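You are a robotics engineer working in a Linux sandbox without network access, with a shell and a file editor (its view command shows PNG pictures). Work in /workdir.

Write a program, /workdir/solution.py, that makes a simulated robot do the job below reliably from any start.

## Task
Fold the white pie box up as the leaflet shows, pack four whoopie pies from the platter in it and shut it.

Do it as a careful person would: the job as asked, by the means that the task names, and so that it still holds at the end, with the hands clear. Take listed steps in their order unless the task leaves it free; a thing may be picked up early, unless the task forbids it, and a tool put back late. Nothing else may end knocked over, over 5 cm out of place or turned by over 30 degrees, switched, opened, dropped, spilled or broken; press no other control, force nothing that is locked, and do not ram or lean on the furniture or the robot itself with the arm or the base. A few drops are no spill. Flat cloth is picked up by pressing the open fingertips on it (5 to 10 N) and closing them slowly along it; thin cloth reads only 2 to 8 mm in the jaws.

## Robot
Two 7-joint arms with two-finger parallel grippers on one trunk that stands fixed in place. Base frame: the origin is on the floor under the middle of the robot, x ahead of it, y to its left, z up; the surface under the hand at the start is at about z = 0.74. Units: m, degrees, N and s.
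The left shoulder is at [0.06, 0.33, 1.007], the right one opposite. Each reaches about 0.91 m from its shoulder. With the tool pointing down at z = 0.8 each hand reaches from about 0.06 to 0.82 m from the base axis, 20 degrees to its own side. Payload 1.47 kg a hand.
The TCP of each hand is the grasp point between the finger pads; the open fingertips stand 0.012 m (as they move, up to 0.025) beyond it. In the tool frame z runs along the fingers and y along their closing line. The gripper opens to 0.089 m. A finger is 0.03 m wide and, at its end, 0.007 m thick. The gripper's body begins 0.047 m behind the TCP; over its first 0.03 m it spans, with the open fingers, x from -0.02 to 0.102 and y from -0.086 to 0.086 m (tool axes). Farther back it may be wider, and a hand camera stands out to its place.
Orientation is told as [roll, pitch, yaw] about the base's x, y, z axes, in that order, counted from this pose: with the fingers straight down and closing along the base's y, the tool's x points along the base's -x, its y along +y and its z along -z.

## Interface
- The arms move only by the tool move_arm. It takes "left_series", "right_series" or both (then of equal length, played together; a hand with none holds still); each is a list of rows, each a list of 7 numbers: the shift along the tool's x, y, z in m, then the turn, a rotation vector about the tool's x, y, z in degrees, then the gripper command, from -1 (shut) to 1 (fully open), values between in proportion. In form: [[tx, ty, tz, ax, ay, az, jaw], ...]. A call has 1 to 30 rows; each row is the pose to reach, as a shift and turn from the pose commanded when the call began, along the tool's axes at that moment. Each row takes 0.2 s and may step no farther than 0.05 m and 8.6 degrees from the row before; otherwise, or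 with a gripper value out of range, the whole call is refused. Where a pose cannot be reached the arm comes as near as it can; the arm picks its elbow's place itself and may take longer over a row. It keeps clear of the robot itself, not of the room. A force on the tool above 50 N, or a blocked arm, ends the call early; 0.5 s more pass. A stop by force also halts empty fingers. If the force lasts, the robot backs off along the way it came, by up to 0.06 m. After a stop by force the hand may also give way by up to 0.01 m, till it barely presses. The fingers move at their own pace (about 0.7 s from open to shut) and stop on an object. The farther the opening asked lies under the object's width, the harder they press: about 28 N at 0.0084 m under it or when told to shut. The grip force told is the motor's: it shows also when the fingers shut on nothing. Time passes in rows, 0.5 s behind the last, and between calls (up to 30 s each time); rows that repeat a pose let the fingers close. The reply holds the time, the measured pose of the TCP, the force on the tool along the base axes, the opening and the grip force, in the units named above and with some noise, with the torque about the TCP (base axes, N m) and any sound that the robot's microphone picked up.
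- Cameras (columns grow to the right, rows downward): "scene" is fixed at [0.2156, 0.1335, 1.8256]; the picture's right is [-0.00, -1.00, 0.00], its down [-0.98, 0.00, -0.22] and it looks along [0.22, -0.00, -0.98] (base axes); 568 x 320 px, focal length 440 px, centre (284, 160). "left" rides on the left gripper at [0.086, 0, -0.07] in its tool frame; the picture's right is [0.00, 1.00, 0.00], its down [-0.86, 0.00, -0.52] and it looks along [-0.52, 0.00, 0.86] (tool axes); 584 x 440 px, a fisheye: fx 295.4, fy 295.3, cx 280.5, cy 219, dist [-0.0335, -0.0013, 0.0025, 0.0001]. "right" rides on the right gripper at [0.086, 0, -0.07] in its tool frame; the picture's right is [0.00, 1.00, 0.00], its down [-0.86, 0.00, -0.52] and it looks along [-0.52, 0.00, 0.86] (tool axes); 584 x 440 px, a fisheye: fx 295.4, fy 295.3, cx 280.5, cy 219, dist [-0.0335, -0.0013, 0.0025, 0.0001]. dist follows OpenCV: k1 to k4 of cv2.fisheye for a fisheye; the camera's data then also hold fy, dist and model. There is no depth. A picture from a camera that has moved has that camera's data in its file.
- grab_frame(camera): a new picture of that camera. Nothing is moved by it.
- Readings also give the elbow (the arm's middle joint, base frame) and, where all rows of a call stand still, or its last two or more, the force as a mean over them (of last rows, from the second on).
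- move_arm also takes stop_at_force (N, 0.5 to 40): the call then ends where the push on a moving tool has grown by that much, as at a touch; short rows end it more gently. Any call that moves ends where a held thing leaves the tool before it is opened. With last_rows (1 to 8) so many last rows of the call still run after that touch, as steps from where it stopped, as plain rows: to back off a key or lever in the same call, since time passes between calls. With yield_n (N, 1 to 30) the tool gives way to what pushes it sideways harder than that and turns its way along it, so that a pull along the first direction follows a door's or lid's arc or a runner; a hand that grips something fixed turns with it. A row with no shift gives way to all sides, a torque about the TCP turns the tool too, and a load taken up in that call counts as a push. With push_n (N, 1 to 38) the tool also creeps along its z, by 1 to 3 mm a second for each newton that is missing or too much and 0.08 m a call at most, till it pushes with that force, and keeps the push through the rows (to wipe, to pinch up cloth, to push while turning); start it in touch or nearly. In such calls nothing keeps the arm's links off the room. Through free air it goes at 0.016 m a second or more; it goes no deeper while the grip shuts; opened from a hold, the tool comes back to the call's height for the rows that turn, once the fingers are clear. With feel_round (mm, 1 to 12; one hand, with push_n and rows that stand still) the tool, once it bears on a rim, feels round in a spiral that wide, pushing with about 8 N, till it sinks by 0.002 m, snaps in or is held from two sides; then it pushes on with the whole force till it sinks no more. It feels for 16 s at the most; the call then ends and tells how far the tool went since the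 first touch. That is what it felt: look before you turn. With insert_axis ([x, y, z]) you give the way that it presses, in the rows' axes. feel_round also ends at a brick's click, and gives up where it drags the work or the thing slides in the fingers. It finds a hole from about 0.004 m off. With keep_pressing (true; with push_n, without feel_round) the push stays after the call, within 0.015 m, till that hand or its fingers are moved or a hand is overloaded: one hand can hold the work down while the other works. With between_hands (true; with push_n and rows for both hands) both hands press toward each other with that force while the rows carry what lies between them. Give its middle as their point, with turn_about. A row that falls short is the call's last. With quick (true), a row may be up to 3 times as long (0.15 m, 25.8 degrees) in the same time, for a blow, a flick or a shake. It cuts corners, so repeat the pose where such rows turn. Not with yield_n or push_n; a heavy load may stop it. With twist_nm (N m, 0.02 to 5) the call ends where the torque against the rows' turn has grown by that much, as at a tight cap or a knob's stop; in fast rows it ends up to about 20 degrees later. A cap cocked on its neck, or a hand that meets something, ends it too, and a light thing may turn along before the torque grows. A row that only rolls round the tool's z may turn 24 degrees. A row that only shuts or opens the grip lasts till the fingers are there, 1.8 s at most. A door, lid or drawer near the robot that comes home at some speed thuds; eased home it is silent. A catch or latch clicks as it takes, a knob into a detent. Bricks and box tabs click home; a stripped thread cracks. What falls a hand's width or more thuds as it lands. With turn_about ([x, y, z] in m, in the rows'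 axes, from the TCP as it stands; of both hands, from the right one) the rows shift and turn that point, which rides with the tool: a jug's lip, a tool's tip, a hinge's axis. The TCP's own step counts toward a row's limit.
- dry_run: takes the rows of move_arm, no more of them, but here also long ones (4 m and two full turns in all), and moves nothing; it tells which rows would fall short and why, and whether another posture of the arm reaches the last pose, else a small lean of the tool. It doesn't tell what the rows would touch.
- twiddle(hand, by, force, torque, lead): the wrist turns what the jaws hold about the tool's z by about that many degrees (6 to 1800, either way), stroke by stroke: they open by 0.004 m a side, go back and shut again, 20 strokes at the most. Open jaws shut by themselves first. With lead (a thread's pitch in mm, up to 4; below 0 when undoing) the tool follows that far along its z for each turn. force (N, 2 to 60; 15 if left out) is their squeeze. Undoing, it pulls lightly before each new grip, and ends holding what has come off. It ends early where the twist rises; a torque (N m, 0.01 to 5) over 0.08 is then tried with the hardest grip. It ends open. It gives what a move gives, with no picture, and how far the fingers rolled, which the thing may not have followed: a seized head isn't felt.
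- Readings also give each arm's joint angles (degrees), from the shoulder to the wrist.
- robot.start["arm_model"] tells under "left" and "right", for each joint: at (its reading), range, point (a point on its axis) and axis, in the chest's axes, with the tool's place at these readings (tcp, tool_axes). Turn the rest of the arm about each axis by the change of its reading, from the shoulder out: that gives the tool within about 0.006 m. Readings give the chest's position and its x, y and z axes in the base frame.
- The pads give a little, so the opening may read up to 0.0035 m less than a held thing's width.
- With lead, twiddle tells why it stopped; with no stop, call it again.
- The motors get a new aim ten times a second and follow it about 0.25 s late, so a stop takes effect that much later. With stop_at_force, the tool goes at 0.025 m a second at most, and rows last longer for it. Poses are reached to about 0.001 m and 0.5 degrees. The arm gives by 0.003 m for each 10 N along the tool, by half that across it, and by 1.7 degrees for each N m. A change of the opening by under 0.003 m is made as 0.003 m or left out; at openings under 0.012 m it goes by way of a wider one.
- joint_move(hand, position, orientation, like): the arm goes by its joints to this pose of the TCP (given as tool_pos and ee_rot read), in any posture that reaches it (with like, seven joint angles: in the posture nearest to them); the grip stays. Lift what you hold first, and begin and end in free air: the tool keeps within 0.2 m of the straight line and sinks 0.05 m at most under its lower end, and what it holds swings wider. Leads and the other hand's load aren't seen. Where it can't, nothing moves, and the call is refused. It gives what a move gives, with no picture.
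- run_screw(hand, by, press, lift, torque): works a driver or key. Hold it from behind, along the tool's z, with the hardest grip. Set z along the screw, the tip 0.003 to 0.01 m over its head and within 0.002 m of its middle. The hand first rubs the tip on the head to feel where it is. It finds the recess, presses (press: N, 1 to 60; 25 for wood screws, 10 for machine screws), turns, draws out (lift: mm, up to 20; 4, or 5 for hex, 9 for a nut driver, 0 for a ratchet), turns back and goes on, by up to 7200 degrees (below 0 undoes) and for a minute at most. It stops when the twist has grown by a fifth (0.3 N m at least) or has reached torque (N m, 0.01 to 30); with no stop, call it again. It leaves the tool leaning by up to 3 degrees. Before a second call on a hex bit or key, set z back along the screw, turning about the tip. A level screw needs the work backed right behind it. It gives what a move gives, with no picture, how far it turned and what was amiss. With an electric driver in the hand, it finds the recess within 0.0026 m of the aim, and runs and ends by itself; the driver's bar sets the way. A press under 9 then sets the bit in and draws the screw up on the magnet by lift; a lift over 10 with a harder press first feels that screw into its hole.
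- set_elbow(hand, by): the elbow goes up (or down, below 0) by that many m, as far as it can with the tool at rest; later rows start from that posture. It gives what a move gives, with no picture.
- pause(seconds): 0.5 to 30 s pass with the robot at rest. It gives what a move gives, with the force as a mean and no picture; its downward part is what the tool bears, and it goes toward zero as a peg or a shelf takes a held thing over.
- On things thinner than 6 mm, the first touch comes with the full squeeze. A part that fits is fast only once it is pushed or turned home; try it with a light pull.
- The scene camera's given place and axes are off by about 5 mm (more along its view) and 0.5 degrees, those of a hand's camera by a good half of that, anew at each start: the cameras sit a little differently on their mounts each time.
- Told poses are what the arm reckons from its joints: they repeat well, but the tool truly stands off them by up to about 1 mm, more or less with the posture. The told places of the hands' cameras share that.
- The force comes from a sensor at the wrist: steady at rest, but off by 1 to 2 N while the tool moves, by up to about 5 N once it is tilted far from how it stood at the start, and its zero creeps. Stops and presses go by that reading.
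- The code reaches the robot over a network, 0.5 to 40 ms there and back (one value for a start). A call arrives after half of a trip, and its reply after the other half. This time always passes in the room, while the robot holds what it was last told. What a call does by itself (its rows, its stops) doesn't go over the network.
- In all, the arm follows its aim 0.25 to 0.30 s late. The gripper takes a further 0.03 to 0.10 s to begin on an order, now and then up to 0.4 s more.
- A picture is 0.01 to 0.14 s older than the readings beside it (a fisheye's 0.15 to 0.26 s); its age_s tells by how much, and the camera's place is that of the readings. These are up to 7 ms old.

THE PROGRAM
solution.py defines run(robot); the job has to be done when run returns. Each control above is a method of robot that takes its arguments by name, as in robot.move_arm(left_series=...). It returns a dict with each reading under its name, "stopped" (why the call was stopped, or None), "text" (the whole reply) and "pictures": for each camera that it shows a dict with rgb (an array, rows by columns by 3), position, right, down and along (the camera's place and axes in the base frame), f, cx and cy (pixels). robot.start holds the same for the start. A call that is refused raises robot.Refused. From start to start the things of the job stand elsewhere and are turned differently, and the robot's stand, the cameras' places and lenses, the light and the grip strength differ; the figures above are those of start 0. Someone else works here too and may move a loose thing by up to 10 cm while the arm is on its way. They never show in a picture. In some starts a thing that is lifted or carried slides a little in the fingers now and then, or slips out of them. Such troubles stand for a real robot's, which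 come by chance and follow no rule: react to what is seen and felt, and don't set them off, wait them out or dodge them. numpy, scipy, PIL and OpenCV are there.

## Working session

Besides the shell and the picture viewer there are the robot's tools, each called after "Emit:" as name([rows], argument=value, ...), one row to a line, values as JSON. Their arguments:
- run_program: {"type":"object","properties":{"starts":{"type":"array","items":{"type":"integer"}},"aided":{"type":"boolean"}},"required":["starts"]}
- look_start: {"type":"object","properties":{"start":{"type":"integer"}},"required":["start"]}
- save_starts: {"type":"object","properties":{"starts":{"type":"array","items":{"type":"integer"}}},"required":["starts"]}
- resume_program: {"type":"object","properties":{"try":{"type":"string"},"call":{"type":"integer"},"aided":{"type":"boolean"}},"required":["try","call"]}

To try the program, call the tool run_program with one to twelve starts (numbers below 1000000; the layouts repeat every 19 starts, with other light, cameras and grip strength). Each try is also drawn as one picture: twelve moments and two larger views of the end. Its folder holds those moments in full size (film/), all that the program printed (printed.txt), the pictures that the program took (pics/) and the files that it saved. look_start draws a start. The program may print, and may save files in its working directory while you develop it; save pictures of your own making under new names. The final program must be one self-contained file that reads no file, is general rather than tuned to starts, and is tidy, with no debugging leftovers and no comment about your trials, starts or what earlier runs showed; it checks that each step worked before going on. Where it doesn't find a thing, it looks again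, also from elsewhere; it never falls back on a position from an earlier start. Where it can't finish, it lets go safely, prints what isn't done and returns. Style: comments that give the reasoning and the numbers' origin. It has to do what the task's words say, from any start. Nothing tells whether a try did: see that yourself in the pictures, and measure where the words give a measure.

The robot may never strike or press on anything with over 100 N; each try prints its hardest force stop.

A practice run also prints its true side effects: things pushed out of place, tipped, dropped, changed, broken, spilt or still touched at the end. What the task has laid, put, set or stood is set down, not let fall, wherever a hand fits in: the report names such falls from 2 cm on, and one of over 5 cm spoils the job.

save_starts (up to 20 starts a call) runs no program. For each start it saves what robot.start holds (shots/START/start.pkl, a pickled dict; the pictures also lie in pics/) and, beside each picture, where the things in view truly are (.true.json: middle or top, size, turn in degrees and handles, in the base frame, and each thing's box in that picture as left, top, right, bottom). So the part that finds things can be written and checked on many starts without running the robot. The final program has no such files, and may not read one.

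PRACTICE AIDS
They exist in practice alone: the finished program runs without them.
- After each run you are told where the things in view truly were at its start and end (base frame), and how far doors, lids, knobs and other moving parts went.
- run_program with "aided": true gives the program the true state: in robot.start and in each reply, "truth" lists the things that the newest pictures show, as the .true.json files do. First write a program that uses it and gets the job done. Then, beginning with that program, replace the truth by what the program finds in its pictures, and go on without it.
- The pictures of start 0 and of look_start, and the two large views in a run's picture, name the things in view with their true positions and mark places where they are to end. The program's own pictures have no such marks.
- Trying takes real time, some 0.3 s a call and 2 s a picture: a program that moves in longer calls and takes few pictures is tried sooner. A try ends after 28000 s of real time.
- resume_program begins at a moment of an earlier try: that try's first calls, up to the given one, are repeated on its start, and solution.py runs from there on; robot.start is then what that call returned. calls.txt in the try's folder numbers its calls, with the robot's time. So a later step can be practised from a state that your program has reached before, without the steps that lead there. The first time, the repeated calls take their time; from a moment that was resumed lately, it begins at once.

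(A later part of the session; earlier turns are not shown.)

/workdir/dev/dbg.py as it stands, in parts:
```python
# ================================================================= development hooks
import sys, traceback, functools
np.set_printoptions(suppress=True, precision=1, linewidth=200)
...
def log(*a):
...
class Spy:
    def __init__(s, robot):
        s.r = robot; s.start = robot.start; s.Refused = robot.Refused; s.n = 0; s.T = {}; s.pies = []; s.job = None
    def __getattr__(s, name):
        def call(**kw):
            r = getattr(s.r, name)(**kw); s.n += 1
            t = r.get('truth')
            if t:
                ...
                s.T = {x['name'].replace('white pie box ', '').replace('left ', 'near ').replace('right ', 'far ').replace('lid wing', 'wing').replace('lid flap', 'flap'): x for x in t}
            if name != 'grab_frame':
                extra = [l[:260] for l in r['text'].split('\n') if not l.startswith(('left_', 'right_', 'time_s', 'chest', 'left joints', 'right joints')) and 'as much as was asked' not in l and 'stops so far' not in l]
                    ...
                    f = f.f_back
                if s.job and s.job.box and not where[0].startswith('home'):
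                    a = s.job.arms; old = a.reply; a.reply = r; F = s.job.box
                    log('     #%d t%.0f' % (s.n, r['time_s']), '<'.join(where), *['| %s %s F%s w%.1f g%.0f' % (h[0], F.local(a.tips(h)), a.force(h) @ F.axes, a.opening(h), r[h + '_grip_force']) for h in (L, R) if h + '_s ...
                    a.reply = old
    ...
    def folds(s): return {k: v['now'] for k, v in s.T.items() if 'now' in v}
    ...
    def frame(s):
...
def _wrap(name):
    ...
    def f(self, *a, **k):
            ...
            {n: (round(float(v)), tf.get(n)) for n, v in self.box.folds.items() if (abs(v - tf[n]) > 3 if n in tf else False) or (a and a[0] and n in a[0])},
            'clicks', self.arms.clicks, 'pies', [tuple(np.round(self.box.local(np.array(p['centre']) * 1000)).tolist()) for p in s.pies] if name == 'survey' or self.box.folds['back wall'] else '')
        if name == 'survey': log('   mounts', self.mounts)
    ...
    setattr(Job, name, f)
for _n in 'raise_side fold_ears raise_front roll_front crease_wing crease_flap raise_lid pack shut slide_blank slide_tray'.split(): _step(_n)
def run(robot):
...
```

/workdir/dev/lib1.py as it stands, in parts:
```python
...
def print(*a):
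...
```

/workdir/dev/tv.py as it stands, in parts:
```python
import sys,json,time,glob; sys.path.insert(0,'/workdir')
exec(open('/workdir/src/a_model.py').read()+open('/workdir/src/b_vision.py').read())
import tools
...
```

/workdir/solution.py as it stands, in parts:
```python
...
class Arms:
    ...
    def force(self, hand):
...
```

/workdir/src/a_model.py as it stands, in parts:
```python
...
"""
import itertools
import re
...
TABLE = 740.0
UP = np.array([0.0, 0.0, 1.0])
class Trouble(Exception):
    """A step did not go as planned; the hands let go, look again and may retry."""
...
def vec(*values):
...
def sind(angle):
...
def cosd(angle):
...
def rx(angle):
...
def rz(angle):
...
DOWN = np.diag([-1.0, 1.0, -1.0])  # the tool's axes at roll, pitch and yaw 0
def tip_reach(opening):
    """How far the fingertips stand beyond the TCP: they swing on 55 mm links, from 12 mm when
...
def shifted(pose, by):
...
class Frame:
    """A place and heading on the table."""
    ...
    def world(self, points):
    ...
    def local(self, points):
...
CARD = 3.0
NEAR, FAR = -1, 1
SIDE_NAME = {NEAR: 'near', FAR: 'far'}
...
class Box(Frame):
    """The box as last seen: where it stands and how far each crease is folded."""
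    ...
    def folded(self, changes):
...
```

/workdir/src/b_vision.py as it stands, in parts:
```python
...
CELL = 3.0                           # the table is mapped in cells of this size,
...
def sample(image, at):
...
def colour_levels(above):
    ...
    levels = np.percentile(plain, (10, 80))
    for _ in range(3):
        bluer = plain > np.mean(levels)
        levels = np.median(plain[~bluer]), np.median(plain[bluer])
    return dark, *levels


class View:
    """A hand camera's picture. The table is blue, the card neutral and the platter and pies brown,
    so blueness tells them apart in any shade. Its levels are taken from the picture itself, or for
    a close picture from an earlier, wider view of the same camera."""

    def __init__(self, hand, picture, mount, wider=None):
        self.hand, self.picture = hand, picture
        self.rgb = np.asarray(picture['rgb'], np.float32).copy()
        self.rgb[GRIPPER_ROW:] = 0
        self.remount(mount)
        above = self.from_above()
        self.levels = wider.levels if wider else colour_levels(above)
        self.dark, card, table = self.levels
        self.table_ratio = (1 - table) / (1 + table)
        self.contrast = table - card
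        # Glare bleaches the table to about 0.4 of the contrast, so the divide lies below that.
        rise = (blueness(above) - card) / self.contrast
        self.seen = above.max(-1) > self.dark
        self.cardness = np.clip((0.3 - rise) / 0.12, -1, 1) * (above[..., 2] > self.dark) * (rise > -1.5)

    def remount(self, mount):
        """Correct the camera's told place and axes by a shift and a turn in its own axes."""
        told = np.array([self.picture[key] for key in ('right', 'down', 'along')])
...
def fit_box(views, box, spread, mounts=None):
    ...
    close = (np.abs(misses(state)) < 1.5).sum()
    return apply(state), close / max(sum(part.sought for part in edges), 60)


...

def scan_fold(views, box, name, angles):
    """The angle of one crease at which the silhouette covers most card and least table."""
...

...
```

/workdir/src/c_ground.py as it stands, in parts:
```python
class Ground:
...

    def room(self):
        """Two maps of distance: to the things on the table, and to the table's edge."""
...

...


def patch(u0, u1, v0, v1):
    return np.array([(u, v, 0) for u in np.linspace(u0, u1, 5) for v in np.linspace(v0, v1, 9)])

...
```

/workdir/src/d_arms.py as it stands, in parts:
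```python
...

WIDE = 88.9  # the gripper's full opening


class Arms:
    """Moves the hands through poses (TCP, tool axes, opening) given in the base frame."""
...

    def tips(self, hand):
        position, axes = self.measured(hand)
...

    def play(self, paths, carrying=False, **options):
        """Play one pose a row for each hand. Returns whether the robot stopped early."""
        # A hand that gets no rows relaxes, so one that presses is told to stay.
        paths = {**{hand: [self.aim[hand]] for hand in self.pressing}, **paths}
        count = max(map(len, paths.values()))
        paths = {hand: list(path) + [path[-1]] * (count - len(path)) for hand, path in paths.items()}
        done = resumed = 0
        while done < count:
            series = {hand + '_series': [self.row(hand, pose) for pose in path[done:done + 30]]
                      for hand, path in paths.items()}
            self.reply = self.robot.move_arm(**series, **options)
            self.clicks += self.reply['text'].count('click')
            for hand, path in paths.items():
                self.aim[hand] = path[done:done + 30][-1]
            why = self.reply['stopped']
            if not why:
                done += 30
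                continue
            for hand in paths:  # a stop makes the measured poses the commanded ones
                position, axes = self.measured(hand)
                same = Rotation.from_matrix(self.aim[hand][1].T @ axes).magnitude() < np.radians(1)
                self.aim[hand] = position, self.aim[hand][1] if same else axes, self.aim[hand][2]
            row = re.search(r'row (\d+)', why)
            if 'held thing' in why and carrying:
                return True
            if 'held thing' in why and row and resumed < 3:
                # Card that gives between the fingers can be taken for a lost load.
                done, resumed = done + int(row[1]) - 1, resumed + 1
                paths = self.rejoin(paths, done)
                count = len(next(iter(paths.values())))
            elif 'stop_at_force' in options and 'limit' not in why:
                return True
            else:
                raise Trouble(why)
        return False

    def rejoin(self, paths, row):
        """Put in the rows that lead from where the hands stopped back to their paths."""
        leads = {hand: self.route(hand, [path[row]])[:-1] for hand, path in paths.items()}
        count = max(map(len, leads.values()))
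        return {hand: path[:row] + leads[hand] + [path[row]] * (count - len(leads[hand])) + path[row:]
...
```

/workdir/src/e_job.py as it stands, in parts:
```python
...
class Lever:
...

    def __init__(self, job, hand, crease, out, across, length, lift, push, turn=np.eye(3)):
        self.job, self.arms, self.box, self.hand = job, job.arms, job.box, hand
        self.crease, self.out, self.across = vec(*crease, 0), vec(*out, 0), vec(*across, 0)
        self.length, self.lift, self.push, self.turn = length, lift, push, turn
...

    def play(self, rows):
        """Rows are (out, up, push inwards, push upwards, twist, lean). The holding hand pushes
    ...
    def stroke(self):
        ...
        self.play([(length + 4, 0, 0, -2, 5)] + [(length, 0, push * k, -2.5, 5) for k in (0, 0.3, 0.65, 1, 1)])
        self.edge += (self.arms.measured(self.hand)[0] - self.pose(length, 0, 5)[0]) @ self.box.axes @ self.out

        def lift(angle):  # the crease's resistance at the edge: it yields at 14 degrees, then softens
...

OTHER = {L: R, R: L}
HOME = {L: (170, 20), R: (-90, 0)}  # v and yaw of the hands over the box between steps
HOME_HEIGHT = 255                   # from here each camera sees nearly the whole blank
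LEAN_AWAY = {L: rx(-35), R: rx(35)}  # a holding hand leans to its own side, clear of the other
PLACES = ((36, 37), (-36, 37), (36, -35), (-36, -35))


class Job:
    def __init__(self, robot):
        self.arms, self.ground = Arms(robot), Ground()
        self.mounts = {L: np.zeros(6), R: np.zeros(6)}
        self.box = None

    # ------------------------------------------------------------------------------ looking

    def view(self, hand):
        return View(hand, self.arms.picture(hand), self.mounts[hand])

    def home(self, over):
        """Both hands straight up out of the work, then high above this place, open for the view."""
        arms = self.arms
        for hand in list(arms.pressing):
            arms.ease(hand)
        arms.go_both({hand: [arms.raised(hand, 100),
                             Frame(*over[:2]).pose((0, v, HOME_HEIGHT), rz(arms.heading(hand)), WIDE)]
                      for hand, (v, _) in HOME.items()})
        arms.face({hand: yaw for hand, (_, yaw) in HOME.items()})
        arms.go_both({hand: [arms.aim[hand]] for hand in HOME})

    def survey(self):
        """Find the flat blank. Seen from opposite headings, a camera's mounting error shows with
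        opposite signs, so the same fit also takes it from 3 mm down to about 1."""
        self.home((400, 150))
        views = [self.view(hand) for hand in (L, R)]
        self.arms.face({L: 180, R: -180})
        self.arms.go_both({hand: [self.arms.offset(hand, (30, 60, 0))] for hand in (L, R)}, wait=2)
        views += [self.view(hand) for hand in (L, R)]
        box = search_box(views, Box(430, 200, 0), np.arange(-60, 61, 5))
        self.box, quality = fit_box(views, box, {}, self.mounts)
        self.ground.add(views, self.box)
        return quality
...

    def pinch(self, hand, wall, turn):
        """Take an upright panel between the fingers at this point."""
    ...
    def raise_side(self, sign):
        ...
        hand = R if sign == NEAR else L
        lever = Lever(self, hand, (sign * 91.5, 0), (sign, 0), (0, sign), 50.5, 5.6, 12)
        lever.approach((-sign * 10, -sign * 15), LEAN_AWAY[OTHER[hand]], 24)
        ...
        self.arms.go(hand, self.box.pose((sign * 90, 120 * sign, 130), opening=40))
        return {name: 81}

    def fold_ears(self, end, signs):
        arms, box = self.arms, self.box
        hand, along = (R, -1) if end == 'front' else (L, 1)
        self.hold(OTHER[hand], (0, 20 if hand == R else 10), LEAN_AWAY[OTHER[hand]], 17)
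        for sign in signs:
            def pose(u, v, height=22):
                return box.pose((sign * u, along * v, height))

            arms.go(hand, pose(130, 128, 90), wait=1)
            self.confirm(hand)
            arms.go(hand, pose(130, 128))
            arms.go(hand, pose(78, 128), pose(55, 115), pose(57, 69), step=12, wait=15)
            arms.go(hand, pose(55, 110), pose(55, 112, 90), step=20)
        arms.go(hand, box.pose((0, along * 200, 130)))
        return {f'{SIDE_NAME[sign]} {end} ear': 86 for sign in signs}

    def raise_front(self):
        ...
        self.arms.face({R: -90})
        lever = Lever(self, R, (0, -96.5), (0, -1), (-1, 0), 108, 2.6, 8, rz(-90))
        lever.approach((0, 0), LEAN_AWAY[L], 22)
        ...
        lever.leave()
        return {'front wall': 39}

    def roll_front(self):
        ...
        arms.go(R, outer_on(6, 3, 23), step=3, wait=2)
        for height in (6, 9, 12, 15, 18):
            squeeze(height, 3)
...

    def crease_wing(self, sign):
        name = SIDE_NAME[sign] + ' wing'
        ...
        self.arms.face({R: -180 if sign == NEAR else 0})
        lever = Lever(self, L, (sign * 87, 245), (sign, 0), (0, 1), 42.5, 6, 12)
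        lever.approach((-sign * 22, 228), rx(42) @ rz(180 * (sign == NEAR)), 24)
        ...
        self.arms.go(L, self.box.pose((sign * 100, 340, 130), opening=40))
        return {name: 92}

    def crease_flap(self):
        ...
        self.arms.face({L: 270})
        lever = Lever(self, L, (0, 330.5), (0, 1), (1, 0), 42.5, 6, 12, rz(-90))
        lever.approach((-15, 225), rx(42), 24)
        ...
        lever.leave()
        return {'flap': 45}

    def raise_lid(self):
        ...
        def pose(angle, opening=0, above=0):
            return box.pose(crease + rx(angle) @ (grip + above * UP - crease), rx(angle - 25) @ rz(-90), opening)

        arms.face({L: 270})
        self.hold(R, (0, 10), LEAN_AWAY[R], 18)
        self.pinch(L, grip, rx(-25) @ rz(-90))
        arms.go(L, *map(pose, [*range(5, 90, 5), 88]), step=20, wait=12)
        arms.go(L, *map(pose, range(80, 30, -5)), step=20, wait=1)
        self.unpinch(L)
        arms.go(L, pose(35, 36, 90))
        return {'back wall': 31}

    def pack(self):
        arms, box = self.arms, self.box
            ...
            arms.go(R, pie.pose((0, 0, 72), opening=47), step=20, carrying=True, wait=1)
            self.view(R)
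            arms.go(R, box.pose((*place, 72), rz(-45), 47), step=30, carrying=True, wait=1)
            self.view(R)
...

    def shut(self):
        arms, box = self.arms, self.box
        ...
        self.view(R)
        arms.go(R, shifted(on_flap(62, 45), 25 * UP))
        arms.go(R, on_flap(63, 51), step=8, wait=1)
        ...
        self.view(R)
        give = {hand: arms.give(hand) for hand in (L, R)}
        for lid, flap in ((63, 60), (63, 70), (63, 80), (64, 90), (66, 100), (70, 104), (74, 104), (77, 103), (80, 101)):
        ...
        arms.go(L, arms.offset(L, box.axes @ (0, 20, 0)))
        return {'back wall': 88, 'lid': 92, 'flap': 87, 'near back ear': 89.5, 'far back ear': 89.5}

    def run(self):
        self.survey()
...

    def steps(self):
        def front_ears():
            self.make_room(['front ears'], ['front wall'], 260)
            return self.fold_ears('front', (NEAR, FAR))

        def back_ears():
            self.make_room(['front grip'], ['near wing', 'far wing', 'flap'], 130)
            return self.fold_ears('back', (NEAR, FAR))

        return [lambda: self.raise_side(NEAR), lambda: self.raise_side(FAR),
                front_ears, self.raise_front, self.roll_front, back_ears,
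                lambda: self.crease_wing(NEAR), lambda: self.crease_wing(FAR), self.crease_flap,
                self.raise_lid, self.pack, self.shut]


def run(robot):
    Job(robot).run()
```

```bash
cd /workdir && cp -r src /tmp/v/src_035 && python3 - <<'E'
s=open('src/b_vision.py').read()
s=s[:s.index("def scan_fold(")]+'''def fit_step(views, box, expected):
    """Fit the box after a step. The step may have worked, wholly or in part, or not at all; each
    case is tried, and the one whose outline is best borne out by the pictures is taken."""
    halfway = {name: (box.folds[name] + angle) / 2 for name, angle in expected.items()}
    cases = [expected] + [{}, halfway] * bool(expected)
    cases += [{name: expected[name]} for name in expected if len(expected) == 2]
    spread = {name: 20 if name in expected else 2 for name, angle in box.folds.items() if angle or name in expected}
    fits = [fit_box(views, box.folded(case), spread) for case in cases]
    # Fits of one and the same state differ by up to 0.01 in their share.
    return max(fits, key=lambda fit: fit[1] + 0.012 * (fit is fits[0]))


PIE_RADIUS, PIE_RIM = 27, 20  # a pie is 54 mm across, and its top cake is widest this far up
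PLATTER = 12                  # the platter's thickness


def roundness(view, centres, floor, gap):
    """From 0 to 1: how much of a pie's rim shows round each centre. Card, table and cream are less
    red than the cake; the platter is brighter than it or, in the pie's shadow, redder."""
    angles = np.arange(0, 360, 10)
    ring = np.c_[cosd(angles), sind(angles), 0 * angles]
    smooth = np.log(cv2.GaussianBlur(view.rgb, (0, 0), 0.9) + 8)
    inside, outside = (sample(smooth, view.pixels(centres[:, None] + ring * (PIE_RADIUS + side)))
                       for side in (-gap, gap))
    red, green, blue = np.moveaxis(outside - inside, -1, 0)
    step = np.maximum(red, red - blue) if floor == PLATTER else 2.5 * (green - red)
    return np.tanh(step / 0.25).mean(1)


def find_pies(view, floor, region):
    """The middles of the undersides of the pies that lie at this height in a region of the map."""
    above = cv2.blur(view.from_above(floor + PIE_RIM), (7, 7))
    brown = (above[..., 0] < 2.8 * view.dark) & (np.abs(blueness(above) + 0.27) < 0.19)
    centres, pies = MAP_POINTS[brown & region] + (floor + PIE_RIM) * UP, []
    scores = roundness(view, centres, floor, 5) if len(centres) else np.zeros(1)
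    around = np.array(list(itertools.product(range(-6, 7), range(-6, 7), [0])))
    while scores.max() > 0.76:  # a pie in full view scores over 0.85, a shadow under 0.7
        near = centres[scores.argmax()] + around
        scores[np.linalg.norm(centres - near.mean(0), axis=1) < 1.6 * PIE_RADIUS] = 0
        fine = roundness(view, near, floor, max(1.5, np.linalg.norm(near[0] - view.eye) / 140))
        pies.append(np.average(near, 0, np.maximum(0, fine - fine.max() + 0.05)) - PIE_RIM * UP)
    return pies
'''
open('src/b_vision.py','w').write(s)

s=open('src/c_ground.py').read()
old=s[s.index("    def room(self):"):s.index("def patch(")]
new='''    def top(self):
        """The table's top. Bluish patches off the table are small; 2000 cells are a hand's area."""
        _, parts, stats, _ = cv2.connectedComponentsWithStats(grown(self.table, -9))
        large = 1 + np.flatnonzero(stats[1:, cv2.CC_STAT_AREA] > 2000)
        if not len(large):
            raise Trouble('the table is not in view')
        return grown(fill([MAP_POINTS[np.isin(parts, large)]]), 9)

    def room(self):
        """Two maps of distance: to the things on the table, and to the table's edge."""
        def distance(mask):
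            mask = mask.astype(np.uint8)
            return CELL * (cv2.distanceTransform(mask, cv2.DIST_L2, 5)
                           - cv2.distanceTransform(1 - mask, cv2.DIST_L2, 5) - 0.5)

        top = self.top()
        things = grown(top, -9) & ~cv2.medianBlur(self.free.astype(np.uint8), 5)
        return distance(things == 0), distance(top)


'''
s=s.replace(old,new)
open('src/c_ground.py','w').write(s)

s=open('src/d_arms.py').read()
s=s.replace('''WIDE = 88.9  # the gripper's full opening
''','''WIDE = 88.9  # the gripper's full opening
# Joint angles with the elbow up and every joint far from its ends, over the middle of the table.
EASY_POSTURE = {L: [12, -22, -15, 128, -6, 70, -135], R: [50, 10, -3, 100, 0, 72, -132]}
''')
s=s.replace('''    def tips(self, hand):''','''    def grip(self, hand):
        return self.reply[hand + '_grip_force']

    def tips(self, hand):''')
old=s[s.index("    def play(self"):s.index("    def rejoin(")]
new='''    def play(self, paths, carrying=False, **options):
        """Play one pose a row for each hand. Returns whether a touch ended it early."""
        # A hand that gets no rows relaxes, so one that presses is told to stay.
        paths = {**{hand: [self.aim[hand]] for hand in self.pressing}, **paths}
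        count = max(map(len, paths.values()))
        paths = {hand: list(path) + [path[-1]] * (count - len(path)) for hand, path in paths.items()}
        done = resumed = 0
        while done < count:
            series = {hand + '_series': [self.row(hand, pose) for pose in path[done:done + 30]]
                      for hand, path in paths.items()}
            try:
                self.reply = self.robot.move_arm(**series, **options)
            except self.robot.Refused as refusal:
                raise Trouble(refusal) from None
            why, text = self.reply['stopped'], self.reply['text']
            self.clicks += text.count('click')
            for hand, path in paths.items():
                self.aim[hand] = path[done:done + 30][-1]
                if why or hand + ' hand out of reach' in text:
                    self.resync(hand)
            if carrying and self.grip(R) < 0.8:
                raise Trouble('the pie slipped out of the fingers')
            if 'out of reach' in text:
                raise Trouble('a hand could not reach its place')
            row = re.search(r'row (\\d+)', why or '')
            if not why:
                done += 30
            elif 'held thing' in why and row and resumed < 3:
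                # Card that gives between the fingers can be taken for a lost load.
                done, resumed = done + int(row[1]) - 1, resumed + 1
                paths = self.rejoin(paths, done)
                count = len(next(iter(paths.values())))
            elif 'stop_at_force' in options and 'limit' not in why:
                return True
            else:
                raise Trouble(why)
        return False

    def resync(self, hand):
        """After a stop, the robot counts from the measured pose instead of the one aimed at."""
        position, axes = self.measured(hand)
        same = Rotation.from_matrix(self.aim[hand][1].T @ axes).magnitude() < np.radians(1)
        self.aim[hand] = position, self.aim[hand][1] if same else axes, self.aim[hand][2]

    def by_joints(self, hand, pose):
        """Go through free air into an easy posture, where the robot finds a way."""
        orientation = Rotation.from_matrix(pose[1] @ DOWN).as_euler('xyz', degrees=True)
        try:
            self.reply = self.robot.joint_move(hand=hand, position=(pose[0] / 1000).tolist(),
                                               orientation=orientation.tolist(), like=EASY_POSTURE[hand])
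        except self.robot.Refused:
            return
        self.aim[hand] = *pose[:2], self.aim[hand][2]
        if self.reply['stopped']:
            self.resync(hand)

'''
s=s.replace(old,new)
open('src/d_arms.py','w').write(s)

s=open('src/e_job.py').read()
s=s.replace('''    def __init__(self, job, hand, crease, out, across, length, lift, push, turn=np.eye(3)):
        self.job, self.arms, self.box, self.hand = job, job.arms, job.box, hand
''','''    def __init__(self, job, hand, name, crease, out, across, length, lift, push, turn=np.eye(3)):
        self.job, self.arms, self.box, self.hand = job, job.arms, job.box, hand
        self.flat = job.box.folds[name] < 10
''')
s=s.replace('''        self.edge += (self.arms.measured(self.hand)[0] - self.pose(length, 0, 5)[0]) @ self.box.axes @ self.out
''','''        if self.flat:
            self.edge += (self.arms.measured(self.hand)[0] - self.pose(length, 0, 5)[0]) @ self.box.axes @ self.out
''')
s=s.replace("Lever(self, hand, (sign * 91.5","Lever(self, hand, name, (sign * 91.5").replace("Lever(self, R, (0, -96.5)","Lever(self, R, 'front wall', (0, -96.5)").replace("Lever(self, L, (sign * 87","Lever(self, L, name, (sign * 87").replace("Lever(self, L, (0, 330.5)","Lever(self, L, 'flap', (0, 330.5)")
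old=s[s.index("OTHER = {L: R"):s.index("    def pinch(self")]
new='''OTHER = {L: R, R: L}
HOME = {L: (180, 35), R: (-90, 0)}  # v and yaw of the hands over the box between steps
HOME_HEIGHT = 255                   # from here each camera sees nearly the whole blank
LEAN_AWAY = {L: rx(-35) @ rz(180), R: rx(35)}  # a holding hand leans to its own side, clear of the other
PLACES = ((36, 37), (-36, 37), (36, -35), (-36, -35))


class Job:
    def __init__(self, robot):
        self.arms, self.ground = Arms(robot), Ground()
        self.mounts = {L: np.zeros(6), R: np.zeros(6)}
        self.views, self.box = {}, None
        self.to_confirm = self.doubted = False
        self.tabs = 0

    # ------------------------------------------------------------------------------ looking

    def view(self, hand, close=False):
        return View(hand, self.arms.picture(hand), self.mounts[hand], self.views[hand] if close else None)

    def home(self, over):
        """Both hands straight up out of the work, then high above this place, open for the view."""
        arms = self.arms
        for hand in list(arms.pressing):
            arms.ease(hand)
        above = Frame(*np.clip(over[:2], (360, 60), (520, 330)))
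        for _ in range(2):
            try:
                arms.go_both({hand: [arms.raised(hand, 100),
                                     above.pose((0, v, HOME_HEIGHT), rz(arms.heading(hand)), WIDE)]
                              for hand, (v, _) in HOME.items()})
                arms.face({hand: yaw for hand, (_, yaw) in HOME.items()})
                break
            except Trouble:
                self.unwind()
        for hand in HOME:
            # The arm picks its elbow's place as it goes, and over many moves that drifts.
            if arms.reply[hand + '_elbow'][2] < 1.2:
                arms.by_joints(hand, arms.aim[hand])
        arms.go_both({hand: [arms.aim[hand]] for hand in HOME})

    def unwind(self):
        """Bring each arm into an easy posture, high over its own side of the table."""
        for hand, y in ((L, 330), (R, -200)):
            self.arms.by_joints(hand, Frame(400, y, HOME[hand][1]).pose((0, 0, 300), opening=WIDE))

    def survey(self):
        """Find the flat blank. Seen from opposite headings, a camera's mounting error shows with
        opposite signs, so the same fit also takes it from 3 mm down to about 1."""
        self.unwind()
        for over in ((400, 150), (480, 280), (380, 60)):
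            self.home(over)
            self.views = {hand: self.view(hand) for hand in (L, R)}
            self.arms.face({L: 180, R: -180})
            self.arms.go_both({hand: [self.arms.offset(hand, (30, 60, 0))] for hand in (L, R)}, wait=2)
            views = [*self.views.values(), self.view(L), self.view(R)]
            mounts = dict(self.mounts)
            box, share = fit_box(views, search_box(views, Box(430, 200, 0), np.arange(-60, 61, 5)), {}, mounts)
            if share > 0.75:
                self.mounts, self.box, self.to_confirm = mounts, box, True
                self.ground.add(views, box)
                return share
        raise Trouble('the blank was not found')

    def look(self, expected=None):
        """Go home and fit the box again; if it isn't where it was, search, also from elsewhere."""
        expected, over = expected or {}, self.box.place[:2]
        for aside in ((0, 0), (50, 70), (-30, -70), (0, 0)):
            self.home(over + aside)
            self.views = {hand: self.view(hand) for hand in (L, R)}
            views = list(self.views.values())
            fits = [fit_step(views, self.box, expected)]
            if fits[0][1] < 0.8:
                for case in (expected, {}):
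                    found = search_box(views, self.box.folded(case), self.box.yaw + np.arange(-45, 46, 5))
                    fits.append(fit_step(views, Box(*found.place, self.box.folds), expected))
            box, share = max(fits, key=lambda fit: fit[1])
            if share > 0.6:
                break
        else:
            raise Trouble('the box was not found again')
        moved = np.abs((box.place - self.box.place) * (1, 1, 3)).max() > 6
        self.box, self.to_confirm, self.doubted = box, moved or not self.doubted, False
        self.ground.add(views, box)
        return share

    def confirm(self, hand):
        """Just before a step's first touch, check that nobody has moved the box since the look.
        If the next look shows that the doubt was unfounded, the retry goes without this check."""
        if self.to_confirm:
            self.to_confirm = False
            spread = {name: 5 for name, angle in self.box.folds.items() if angle}
            box, share = fit_box([self.view(hand, close=True)], self.box, spread)
            self.doubted = share < 0.45 or np.abs((box.place - self.box.place) * (1, 1, 3)).max() > 6
            if self.doubted:
                raise Trouble('the box does not seem to be where it was seen')

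    def pies_in(self, view):
        """The pies in a picture: in the box, on the platter, or on the bare table."""
        inside = fill([self.box.world(BASE)])
        beside = (self.ground.top() > 0) & (grown(inside, 21) == 0)
        bare = cv2.blur(np.float32(view.cardness < -0.5), (27, 27)) > 0.25
        return distinct(find_pies(view, CARD, grown(inside, -18) > 0) + find_pies(view, 0, beside & bare)
                        + find_pies(view, PLATTER, beside & ~bare))

    # ------------------------------------------------------------------------------ handling

    def let_go(self):
        """Free the card after trouble, without pulling at it."""
        arms = self.arms
        for hand in (L, R):
            if hand in arms.pressing:
                arms.ease(hand)
            if arms.grip(hand) > 1 and arms.opening(hand) > 1:
                arms.jaw(hand, min(WIDE, max(36, arms.opening(hand) + 16)))

    def hold(self, hand, spot, tilt, force):
        arms = self.arms
        if hand == L:
            arms.face({L: 180})
        arms.go(hand, self.box.pose((*spot, 90), tilt), wait=1)
        self.confirm(hand)
        arms.go(hand, self.box.pose((*spot, 11), tilt), wait=1)
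        arms.touch(hand)
        return arms.press(hand, force)

'''
s=s.replace(old,new)
# steps no longer return their expected folds
import re
s=s.replace("        return {name: 81}\n","").replace("        return {f'{SIDE_NAME[sign]} {end} ear': 86 for sign in signs}\n","").replace("        return {'front wall': 39}\n","").replace("        return {name: 92}\n","").replace("        return {'flap': 45}\n","").replace("        return {'back wall': 31}\n","")
s=s.replace("""        return {'back wall': 88, 'lid': 92, 'flap': 87, 'near back ear': 89.5, 'far back ear': 89.5}
""","")
s=s.replace('''    def fold_ears(self, end, signs):
        arms, box = self.arms, self.box
''','''    def fold_ears(self, end):
        if end == 'front':
            self.make_room(['front ears'], ['front wall'], 260)
        else:
            self.make_room(['front grip'], ['near wing', 'far wing', 'flap'], 130)
        arms, box = self.arms, self.box
''')
s=s.replace('''        for sign in signs:
            def pose(u, v, height=22):
                return box.pose((sign * u, along * v, height))

            arms.go(hand, pose(130, 128, 90), wait=1)
            self.confirm(hand)
            arms.go(hand, pose(130, 128))
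''','''        for sign in (NEAR, FAR):
            def pose(u, v, height=22):
                return box.pose((sign * u, along * v, height))

            arms.go(hand, pose(130, 128, 90), pose(130, 128), wait=1)
''')
old=s[s.index("        for height in (6, 9, 12, 15, 18):"):s.index("    def crease_wing(")]
new='''        for _ in range(3):
            for height in (6, 9, 12, 15, 18):
                squeeze(height, 3)
                if arms.opening(R) < 14:
                    break
            for height in (12, 9, 7):
                squeeze(height, 0)
            if arms.opening(R) < 11.5:
                break
        closed = arms.opening(R) < 14
        arms.jaw(R, 40)
        if not closed:
            raise Trouble('the inner wall did not close on the front wall')
        self.unpinch(L)
        arms.go_both({L: [arms.raised(L, 100), box.pose((60, 120, 140), rz(90), 36)],
                      R: [arms.raised(R, 80)]})
        for u in (0, -45, 45):
            arms.go(R, box.pose((u, -92, 80)), wait=3)
            arms.go(R, box.pose((u, -92, 64)), wait=1)
            arms.touch(R)
            arms.press(R, 28)
            arms.go(R, arms.aim[R], wait=15)
            arms.ease(R)
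            arms.go(R, arms.raised(R, 80))
            if arms.clicks >= 2:
                break

'''
s=s.replace(old,new)
s=s.replace("rx(angle - 25) @ rz(-90), opening)","rx(angle - 27) @ rz(-90), opening)").replace("self.hold(R, (0, 10), LEAN_AWAY[R], 18)\n        self.pinch(L, grip, rx(-25) @ rz(-90))","self.hold(R, (-25, 10), LEAN_AWAY[R], 18)\n        self.pinch(L, grip, rx(-27) @ rz(-90))")
s=s.replace("arms.go(L, *map(pose, [*range(5, 90, 5), 88]), step=20, wait=12)\n        arms.go(L, *map(pose, range(80, 30, -5)), step=20, wait=1)","arms.go(L, *map(pose, range(5, 81, 5)), step=20, wait=12)\n        arms.go(L, *map(pose, range(75, 25, -5)), step=20, wait=1)").replace("arms.go(L, pose(35, 36, 90))","arms.go(L, pose(30, 36, 90))")
old=s[s.index("    def pack(self):"):s.index("    def shut(self):")]
new='''    def best_grip(self, pie, pies):
        """(room for the open fingers, their yaw) at a pie; diagonal to the box where that fits."""
        others = [other for other in pies if np.linalg.norm(other - pie) > PIE_RADIUS]

        def room(yaw):
            fingers = Frame(*pie[:2], yaw).world([(x, y, 0) for x in (-15, 0, 15) for y in (-49, -35, 35, 49)])
            beyond = (np.abs(self.box.local(fingers)[:, :2] - (0, 2)) - (91.5, 93)).max(1)
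            walls = (-beyond if self.is_packed(pie) else beyond).min() - 5
            return min([walls, 5] + [np.linalg.norm((fingers - other)[:, :2], axis=1).min() - PIE_RADIUS
                                     for other in others])

        yaws = self.box.yaw - vec(45, 30, 60, 15, 75, 0, 90, 105, 120, 135, 150, 165)
        return max(((room(yaw), yaw) for yaw in yaws), key=lambda grip: grip[0])

    def is_packed(self, pie):
        return np.abs(self.box.local(pie)[:2]).max() < 90

    def to_pack(self, pies):
        """The pies that are to be moved: first any that fell into the box, then the nearest."""
        astray = [pie for pie in pies if self.is_packed(pie) and self.best_grip(pie, pies)[0] > 0
                  and np.linalg.norm(self.box.local(pie)[:2] - PLACES, axis=1).min() > 14]
        return astray + sorted((pie for pie in pies if not self.is_packed(pie)),
                               key=lambda pie: np.linalg.norm(pie - self.box.origin))

    def all_packed(self):
        pies = [pie for pie in self.pies_in(self.views[R]) if self.is_packed(pie)]
        return len(pies) >= 4 and not self.to_pack(pies)

    def pack_pie(self):
        arms, box = self.arms, self.box
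        arms.go(L, box.pose((0, 260, HOME_HEIGHT + 20), rz(35), WIDE))
        pies = self.pies_in(self.views[R])
        for lookout in ((470, -170), (580, -230), (380, -260), (560, -60)):
            if self.to_pack(pies):
                break
            arms.go(R, Frame(*lookout).pose((0, 0, HOME_HEIGHT), opening=WIDE), wait=2)
            view = self.view(R, close=True)
            self.ground.add([view], box)
            pies = distinct(pies + self.pies_in(view))
        if not self.to_pack(pies):
            raise Trouble('no further pie was found')
        pie = self.to_pack(pies)[0]

        arms.go(R, *[Frame(*pie[:2], box.yaw - 45).pose((0, 0, z), opening=74) for z in (150, 75)], wait=2)
        near = self.pies_in(self.view(R, close=True))
        if min((np.linalg.norm((each - pie)[:2]) for each in near), default=np.inf) > 20:
            raise Trouble('the pie is no longer where it was seen')
        pie = min(near, key=lambda each: np.linalg.norm(each - pie))
        pies = distinct(near + pies)
        source, height = Frame(*pie[:2], self.best_grip(pie, pies)[1]), pie[2] - TABLE + 5
        others = [box.local(other)[:2] for other in pies if other is not pie]
        place = max(PLACES, key=lambda at: min([60] + [np.linalg.norm(other - at) for other in others]))

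        arms.go(R, *[source.pose((0, 0, z), opening=74) for z in (75, 62 if self.is_packed(pie) else 50)], wait=1)
        if arms.go(R, source.pose((0, 0, height), opening=74), step=5, stop_at_force=2.5):
            raise Trouble('the fingers met something beside the pie')
        for opening in (56, 47, 44):
            arms.go(R, source.pose((0, 0, height), opening=opening), wait=3)
            if opening < 50 and arms.grip(R) > 1.5:
                break
        for spot, down in ((Frame(*box.world((*place, 0))[:2], box.yaw - 45), CARD + 5), (source, height)):
            arms.go(R, arms.raised(R, 72), step=20, carrying=True)
            arms.go(R, spot.pose((0, 0, 72), opening=opening), step=30, carrying=True, wait=1)
            arms.go(R, spot.pose((0, 0, down), opening=opening), step=5, carrying=True, stop_at_force=2.5)
            if arms.tips(R)[2] < TABLE + down + 18:
                break
        arms.go(R, (arms.aim[R][0] - (tip_reach(opening) - tip_reach(64)) * UP, arms.aim[R][1], 64), wait=2)
        arms.go(R, arms.raised(R, 90), step=30)

'''
s=s.replace(old,new)
old=s[s.index("    def run(self):"):]
new='''    def steps(self):
        """(what, action, angles at which its creases come to rest, degrees they may fall short,
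        a further check, tries), in the leaflet's order."""
        def ears(end, angle):
            return {f'{name} {end} ear': angle for name in SIDE_NAME.values()}

        def step(what, action, rests, slack=14, check=lambda: True, tries=4):
            return what, action, rests, slack, check, tries

        rolled = {'front wall': 89.5, 'wall top': 85, 'inner wall': 94, 'near side': 89, 'far side': 89}
        closed = {'back wall': 88, 'lid': 92, 'flap': 87, 'near wing': 92, 'far wing': 92}
        return [
            step('raise the near side', lambda: self.raise_side(NEAR), {'near side': 81}),
            step('raise the far side', lambda: self.raise_side(FAR), {'far side': 81}),
            step('fold the front ears in', lambda: self.fold_ears('front'), ears('front', 82)),
            step('raise the front wall', self.raise_front, {'front wall': 39}),
            step('roll the front wall over the ears', self.roll_front, {**rolled, **ears('front', 89.5)},
                 check=lambda: self.arms.clicks >= 2),
            step('fold the back ears in', lambda: self.fold_ears('back'), ears('back', 84)),
            step('fold the near wing in', lambda: self.crease_wing(NEAR), {'near wing': 92}, 9),
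            step('fold the far wing in', lambda: self.crease_wing(FAR), {'far wing': 92}, 9),
            step('fold the flap in', self.crease_flap, {'flap': 45}),
            step('raise the back wall and lid', self.raise_lid, {'back wall': 29}),
            step('pack four pies', self.pack_pie, {}, check=self.all_packed, tries=12),
            step('shut the lid', self.shut, {**closed, **ears('back', 89.5)},
                 check=lambda: self.box.folds['back wall'] + self.box.folds['lid'] > 172),
        ]

    def carry_out(self, what, action, rests, slack, check, tries):
        for _ in range(tries):
            try:
                action()
            except Trouble as trouble:
                print(f'While trying to {what}: {trouble}.')
                self.let_go()
            self.look(rests)
            if all(self.box.folds[name] > angle - slack for name, angle in rests.items()) and check():
                return
        raise Trouble(f'{tries} tries to {what} failed')

    def run(self):
        steps = self.steps()
        try:
            self.survey()
            while steps:
                self.carry_out(*steps[0])
                steps.pop(0)
            print('The box is folded, holds four pies and is shut.')
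        except Trouble as trouble:
            print(f'Giving up: {trouble}. Not done: {", ".join(step[0] for step in steps)}.')
            with contextlib.suppress(Trouble):
                self.let_go()
                self.arms.go_both({hand: [self.arms.raised(hand, 150)] for hand in (L, R)})


def distinct(pies):
    """Of sightings that overlap, the first."""
    return [pie for k, pie in enumerate(pies)
            if all(np.linalg.norm((pie - other)[:2]) > PIE_RADIUS for other in pies[:k])]


def run(robot):
    Job(robot).run()
'''
s=s.replace(old,new)
s=s.replace("""        self.view(R)
        arms.go(R, shifted(on_flap(62""","""        arms.go(R, shifted(on_flap(62""").replace("""        self.view(R)
        give = {hand""","""        give = {hand""")
s=s.replace("        self.tabs = 0\n","")
open('src/e_job.py','w').write(s)
s=open('src/a_model.py').read().replace("import itertools","import contextlib\nimport itertools"); open('src/a_model.py','w').write(s)
s=open('src/b_vision.py').read().replace("sum(part.sought for part in edges), 60)","sum(part.sought for part in edges), 25)"); open('src/b_vision.py','w').write(s)
E
grep -n "folds\[" src/*.py
```

```text
src/a_model.py:150:                turn, pivot = about((out[1], -out[0], 0), self.folds[name]), vec(*crease, CARD / 2)
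src/b_vision.py:178:    prior = np.r_[box.place, [box.folds[name] for name in names], np.zeros(6 * len(hands))]
src/b_vision.py:231:    halfway = {name: (box.folds[name] + angle) / 2 for name, angle in expected.items()}
src/e_job.py:11:        self.flat = job.box.folds[name] < 10
src/e_job.py:220:            (self.slide_tray if self.box.folds['inner wall'] else self.slide_blank)(way)
src/e_job.py:328:        rest = box.folds['front wall']
src/e_job.py:556:                 check=lambda: self.box.folds['back wall'] + self.box.folds['lid'] > 172),
src/e_job.py:567:            if all(self.box.folds[name] > angle - slack for name, angle in rests.items()) and check():
```

```bash
cd /workdir && python3 - <<'E'
s=open('src/e_job.py').read()
s=s.replace("(self.slide_tray if self.box.folds['inner wall'] else self.slide_blank)(way)","(self.slide_tray if self.box.folds['inner wall'] > 60 else self.slide_blank)(way)")
open('src/e_job.py','w').write(s)
s=open('src/b_vision.py').read()
s=s.replace("""    return max(fits, key=lambda fit: fit[1] + 0.012 * (fit is fits[0]))
""","""    box, share = max(fits, key=lambda fit: fit[1] + 0.012 * (fit is fits[0]))
    # A crease bent by only a few degrees springs back flat.
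    return box.folded({name: 0.0 for name, angle in box.folds.items() if angle < 10}), share
""")
open('src/b_vision.py','w').write(s)
s=open('dev/dbg.py').read()
s=s.replace("w%.1f g%.0f' % (h[0], F.local(a.tips(h)), a.force(h) @ F.axes, a.opening(h), r[h + '_grip_force'])","w%.1f g%.1f j7 %.0f e%.0f' % (h[0], F.local(a.tips(h)), a.force(h) @ F.axes, a.opening(h), r[h + '_grip_force'], r[h + '_joint angles'][6], r[h + '_elbow'][2] * 1000)")
s=s.replace("""            r = getattr(s.r, name)(**kw); s.n += 1
""","""            try: r = getattr(s.r, name)(**kw); s.n += 1
            except s.Refused as e: log('   >> REFUSED', name, str(e)[:300]); raise
            if name == 'joint_move':
                h = kw['hand']; log('   jm', s.n, h, 't%.0f' % r['time_s'], np.array(r[h + '_joint angles']).round(), 'elbow', r[h + '_elbow'][2], 'err', (np.array(r[h + '_tool_pos']) - kw['position']) * 1000)
""")
s=s.replace("if name != 'grab_frame':","if name == 'grab_frame' and s.job:\n                s.V.append((s.n, kw['camera'], sys._getframe(3).f_code.co_name, dict(s.job.mounts), s.job.box and (s.job.box.place, s.job.box.folds), s.frame(), s.folds(), [p['centre'] for p in s.pies])); pickle.dump(s.V, open('views.pkl', 'wb'))\n            if name != 'grab_frame':")
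s=s.replace("s.job = None","s.job = None; s.V = []").replace("import sys, traceback, functools","import sys, traceback, functools, pickle")
s=s.replace("if s.job and s.job.box and not where[0].startswith('home'):","if s.job and s.job.box and where and name == 'move_arm' and not where[0].startswith('home'):")
s=s.replace("""'pies', [tuple(np.round(self.box.local(np.array(p['centre']) * 1000)).tolist()) for p in s.pies] if name == 'survey' or self.box.folds['back wall'] else '')""","""'t%.0f' % self.arms.reply['time_s'], [tuple(np.round(self.box.local(np.array(p['centre']) * 1000)).astype(int).tolist()) + ((p['tilt'],) if p['tilt'] else ()) for p in s.pies] if name == 'survey' or self.box.folds['back wall'] else '',
            'J', *[np.array(self.arms.reply[h + '_joint angles']).round().astype(int) for h in (L, R)])""")
s=s.replace("raise_lid pack shut","raise_lid pack_pie shut")
s=s.replace("def run(robot):","""_pies_in = Job.pies_in
def _pi(self, view):
    P = _pies_in(self, view); s = self.arms.robot; T = np.array([p['centre'] for p in s.pies]).reshape(-1, 3) * 1000 - (0, 0, 14)
    log('   pies', [(p.round().astype(int).tolist(), (p - T[np.linalg.norm(T - p, axis=1).argmin()]).round(1).tolist() if len(T) else None) for p in P])
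    return P
Job.pies_in = _pi
_fit_box = fit_box
def fit_box(views, box, spread, mounts=None):
    b, q = _fit_box(views, box, spread, mounts)
    if len(views) == 1: log('   confirm q %.2f' % q, b.place - box.place)
    return b, q
def print(*a): log('!!!', *a)
TRUTH = False
def run(robot):""")
open('dev/dbg.py','w').write(s)
E
cat src/*.py dev/dbg.py > solution.py && python3 -c "
import ast;ast.parse(open('solution.py').read())" && python3 -m pyflakes solution.py 2>&1 | head
```

```text
python3.13: No module named pyflakes
```

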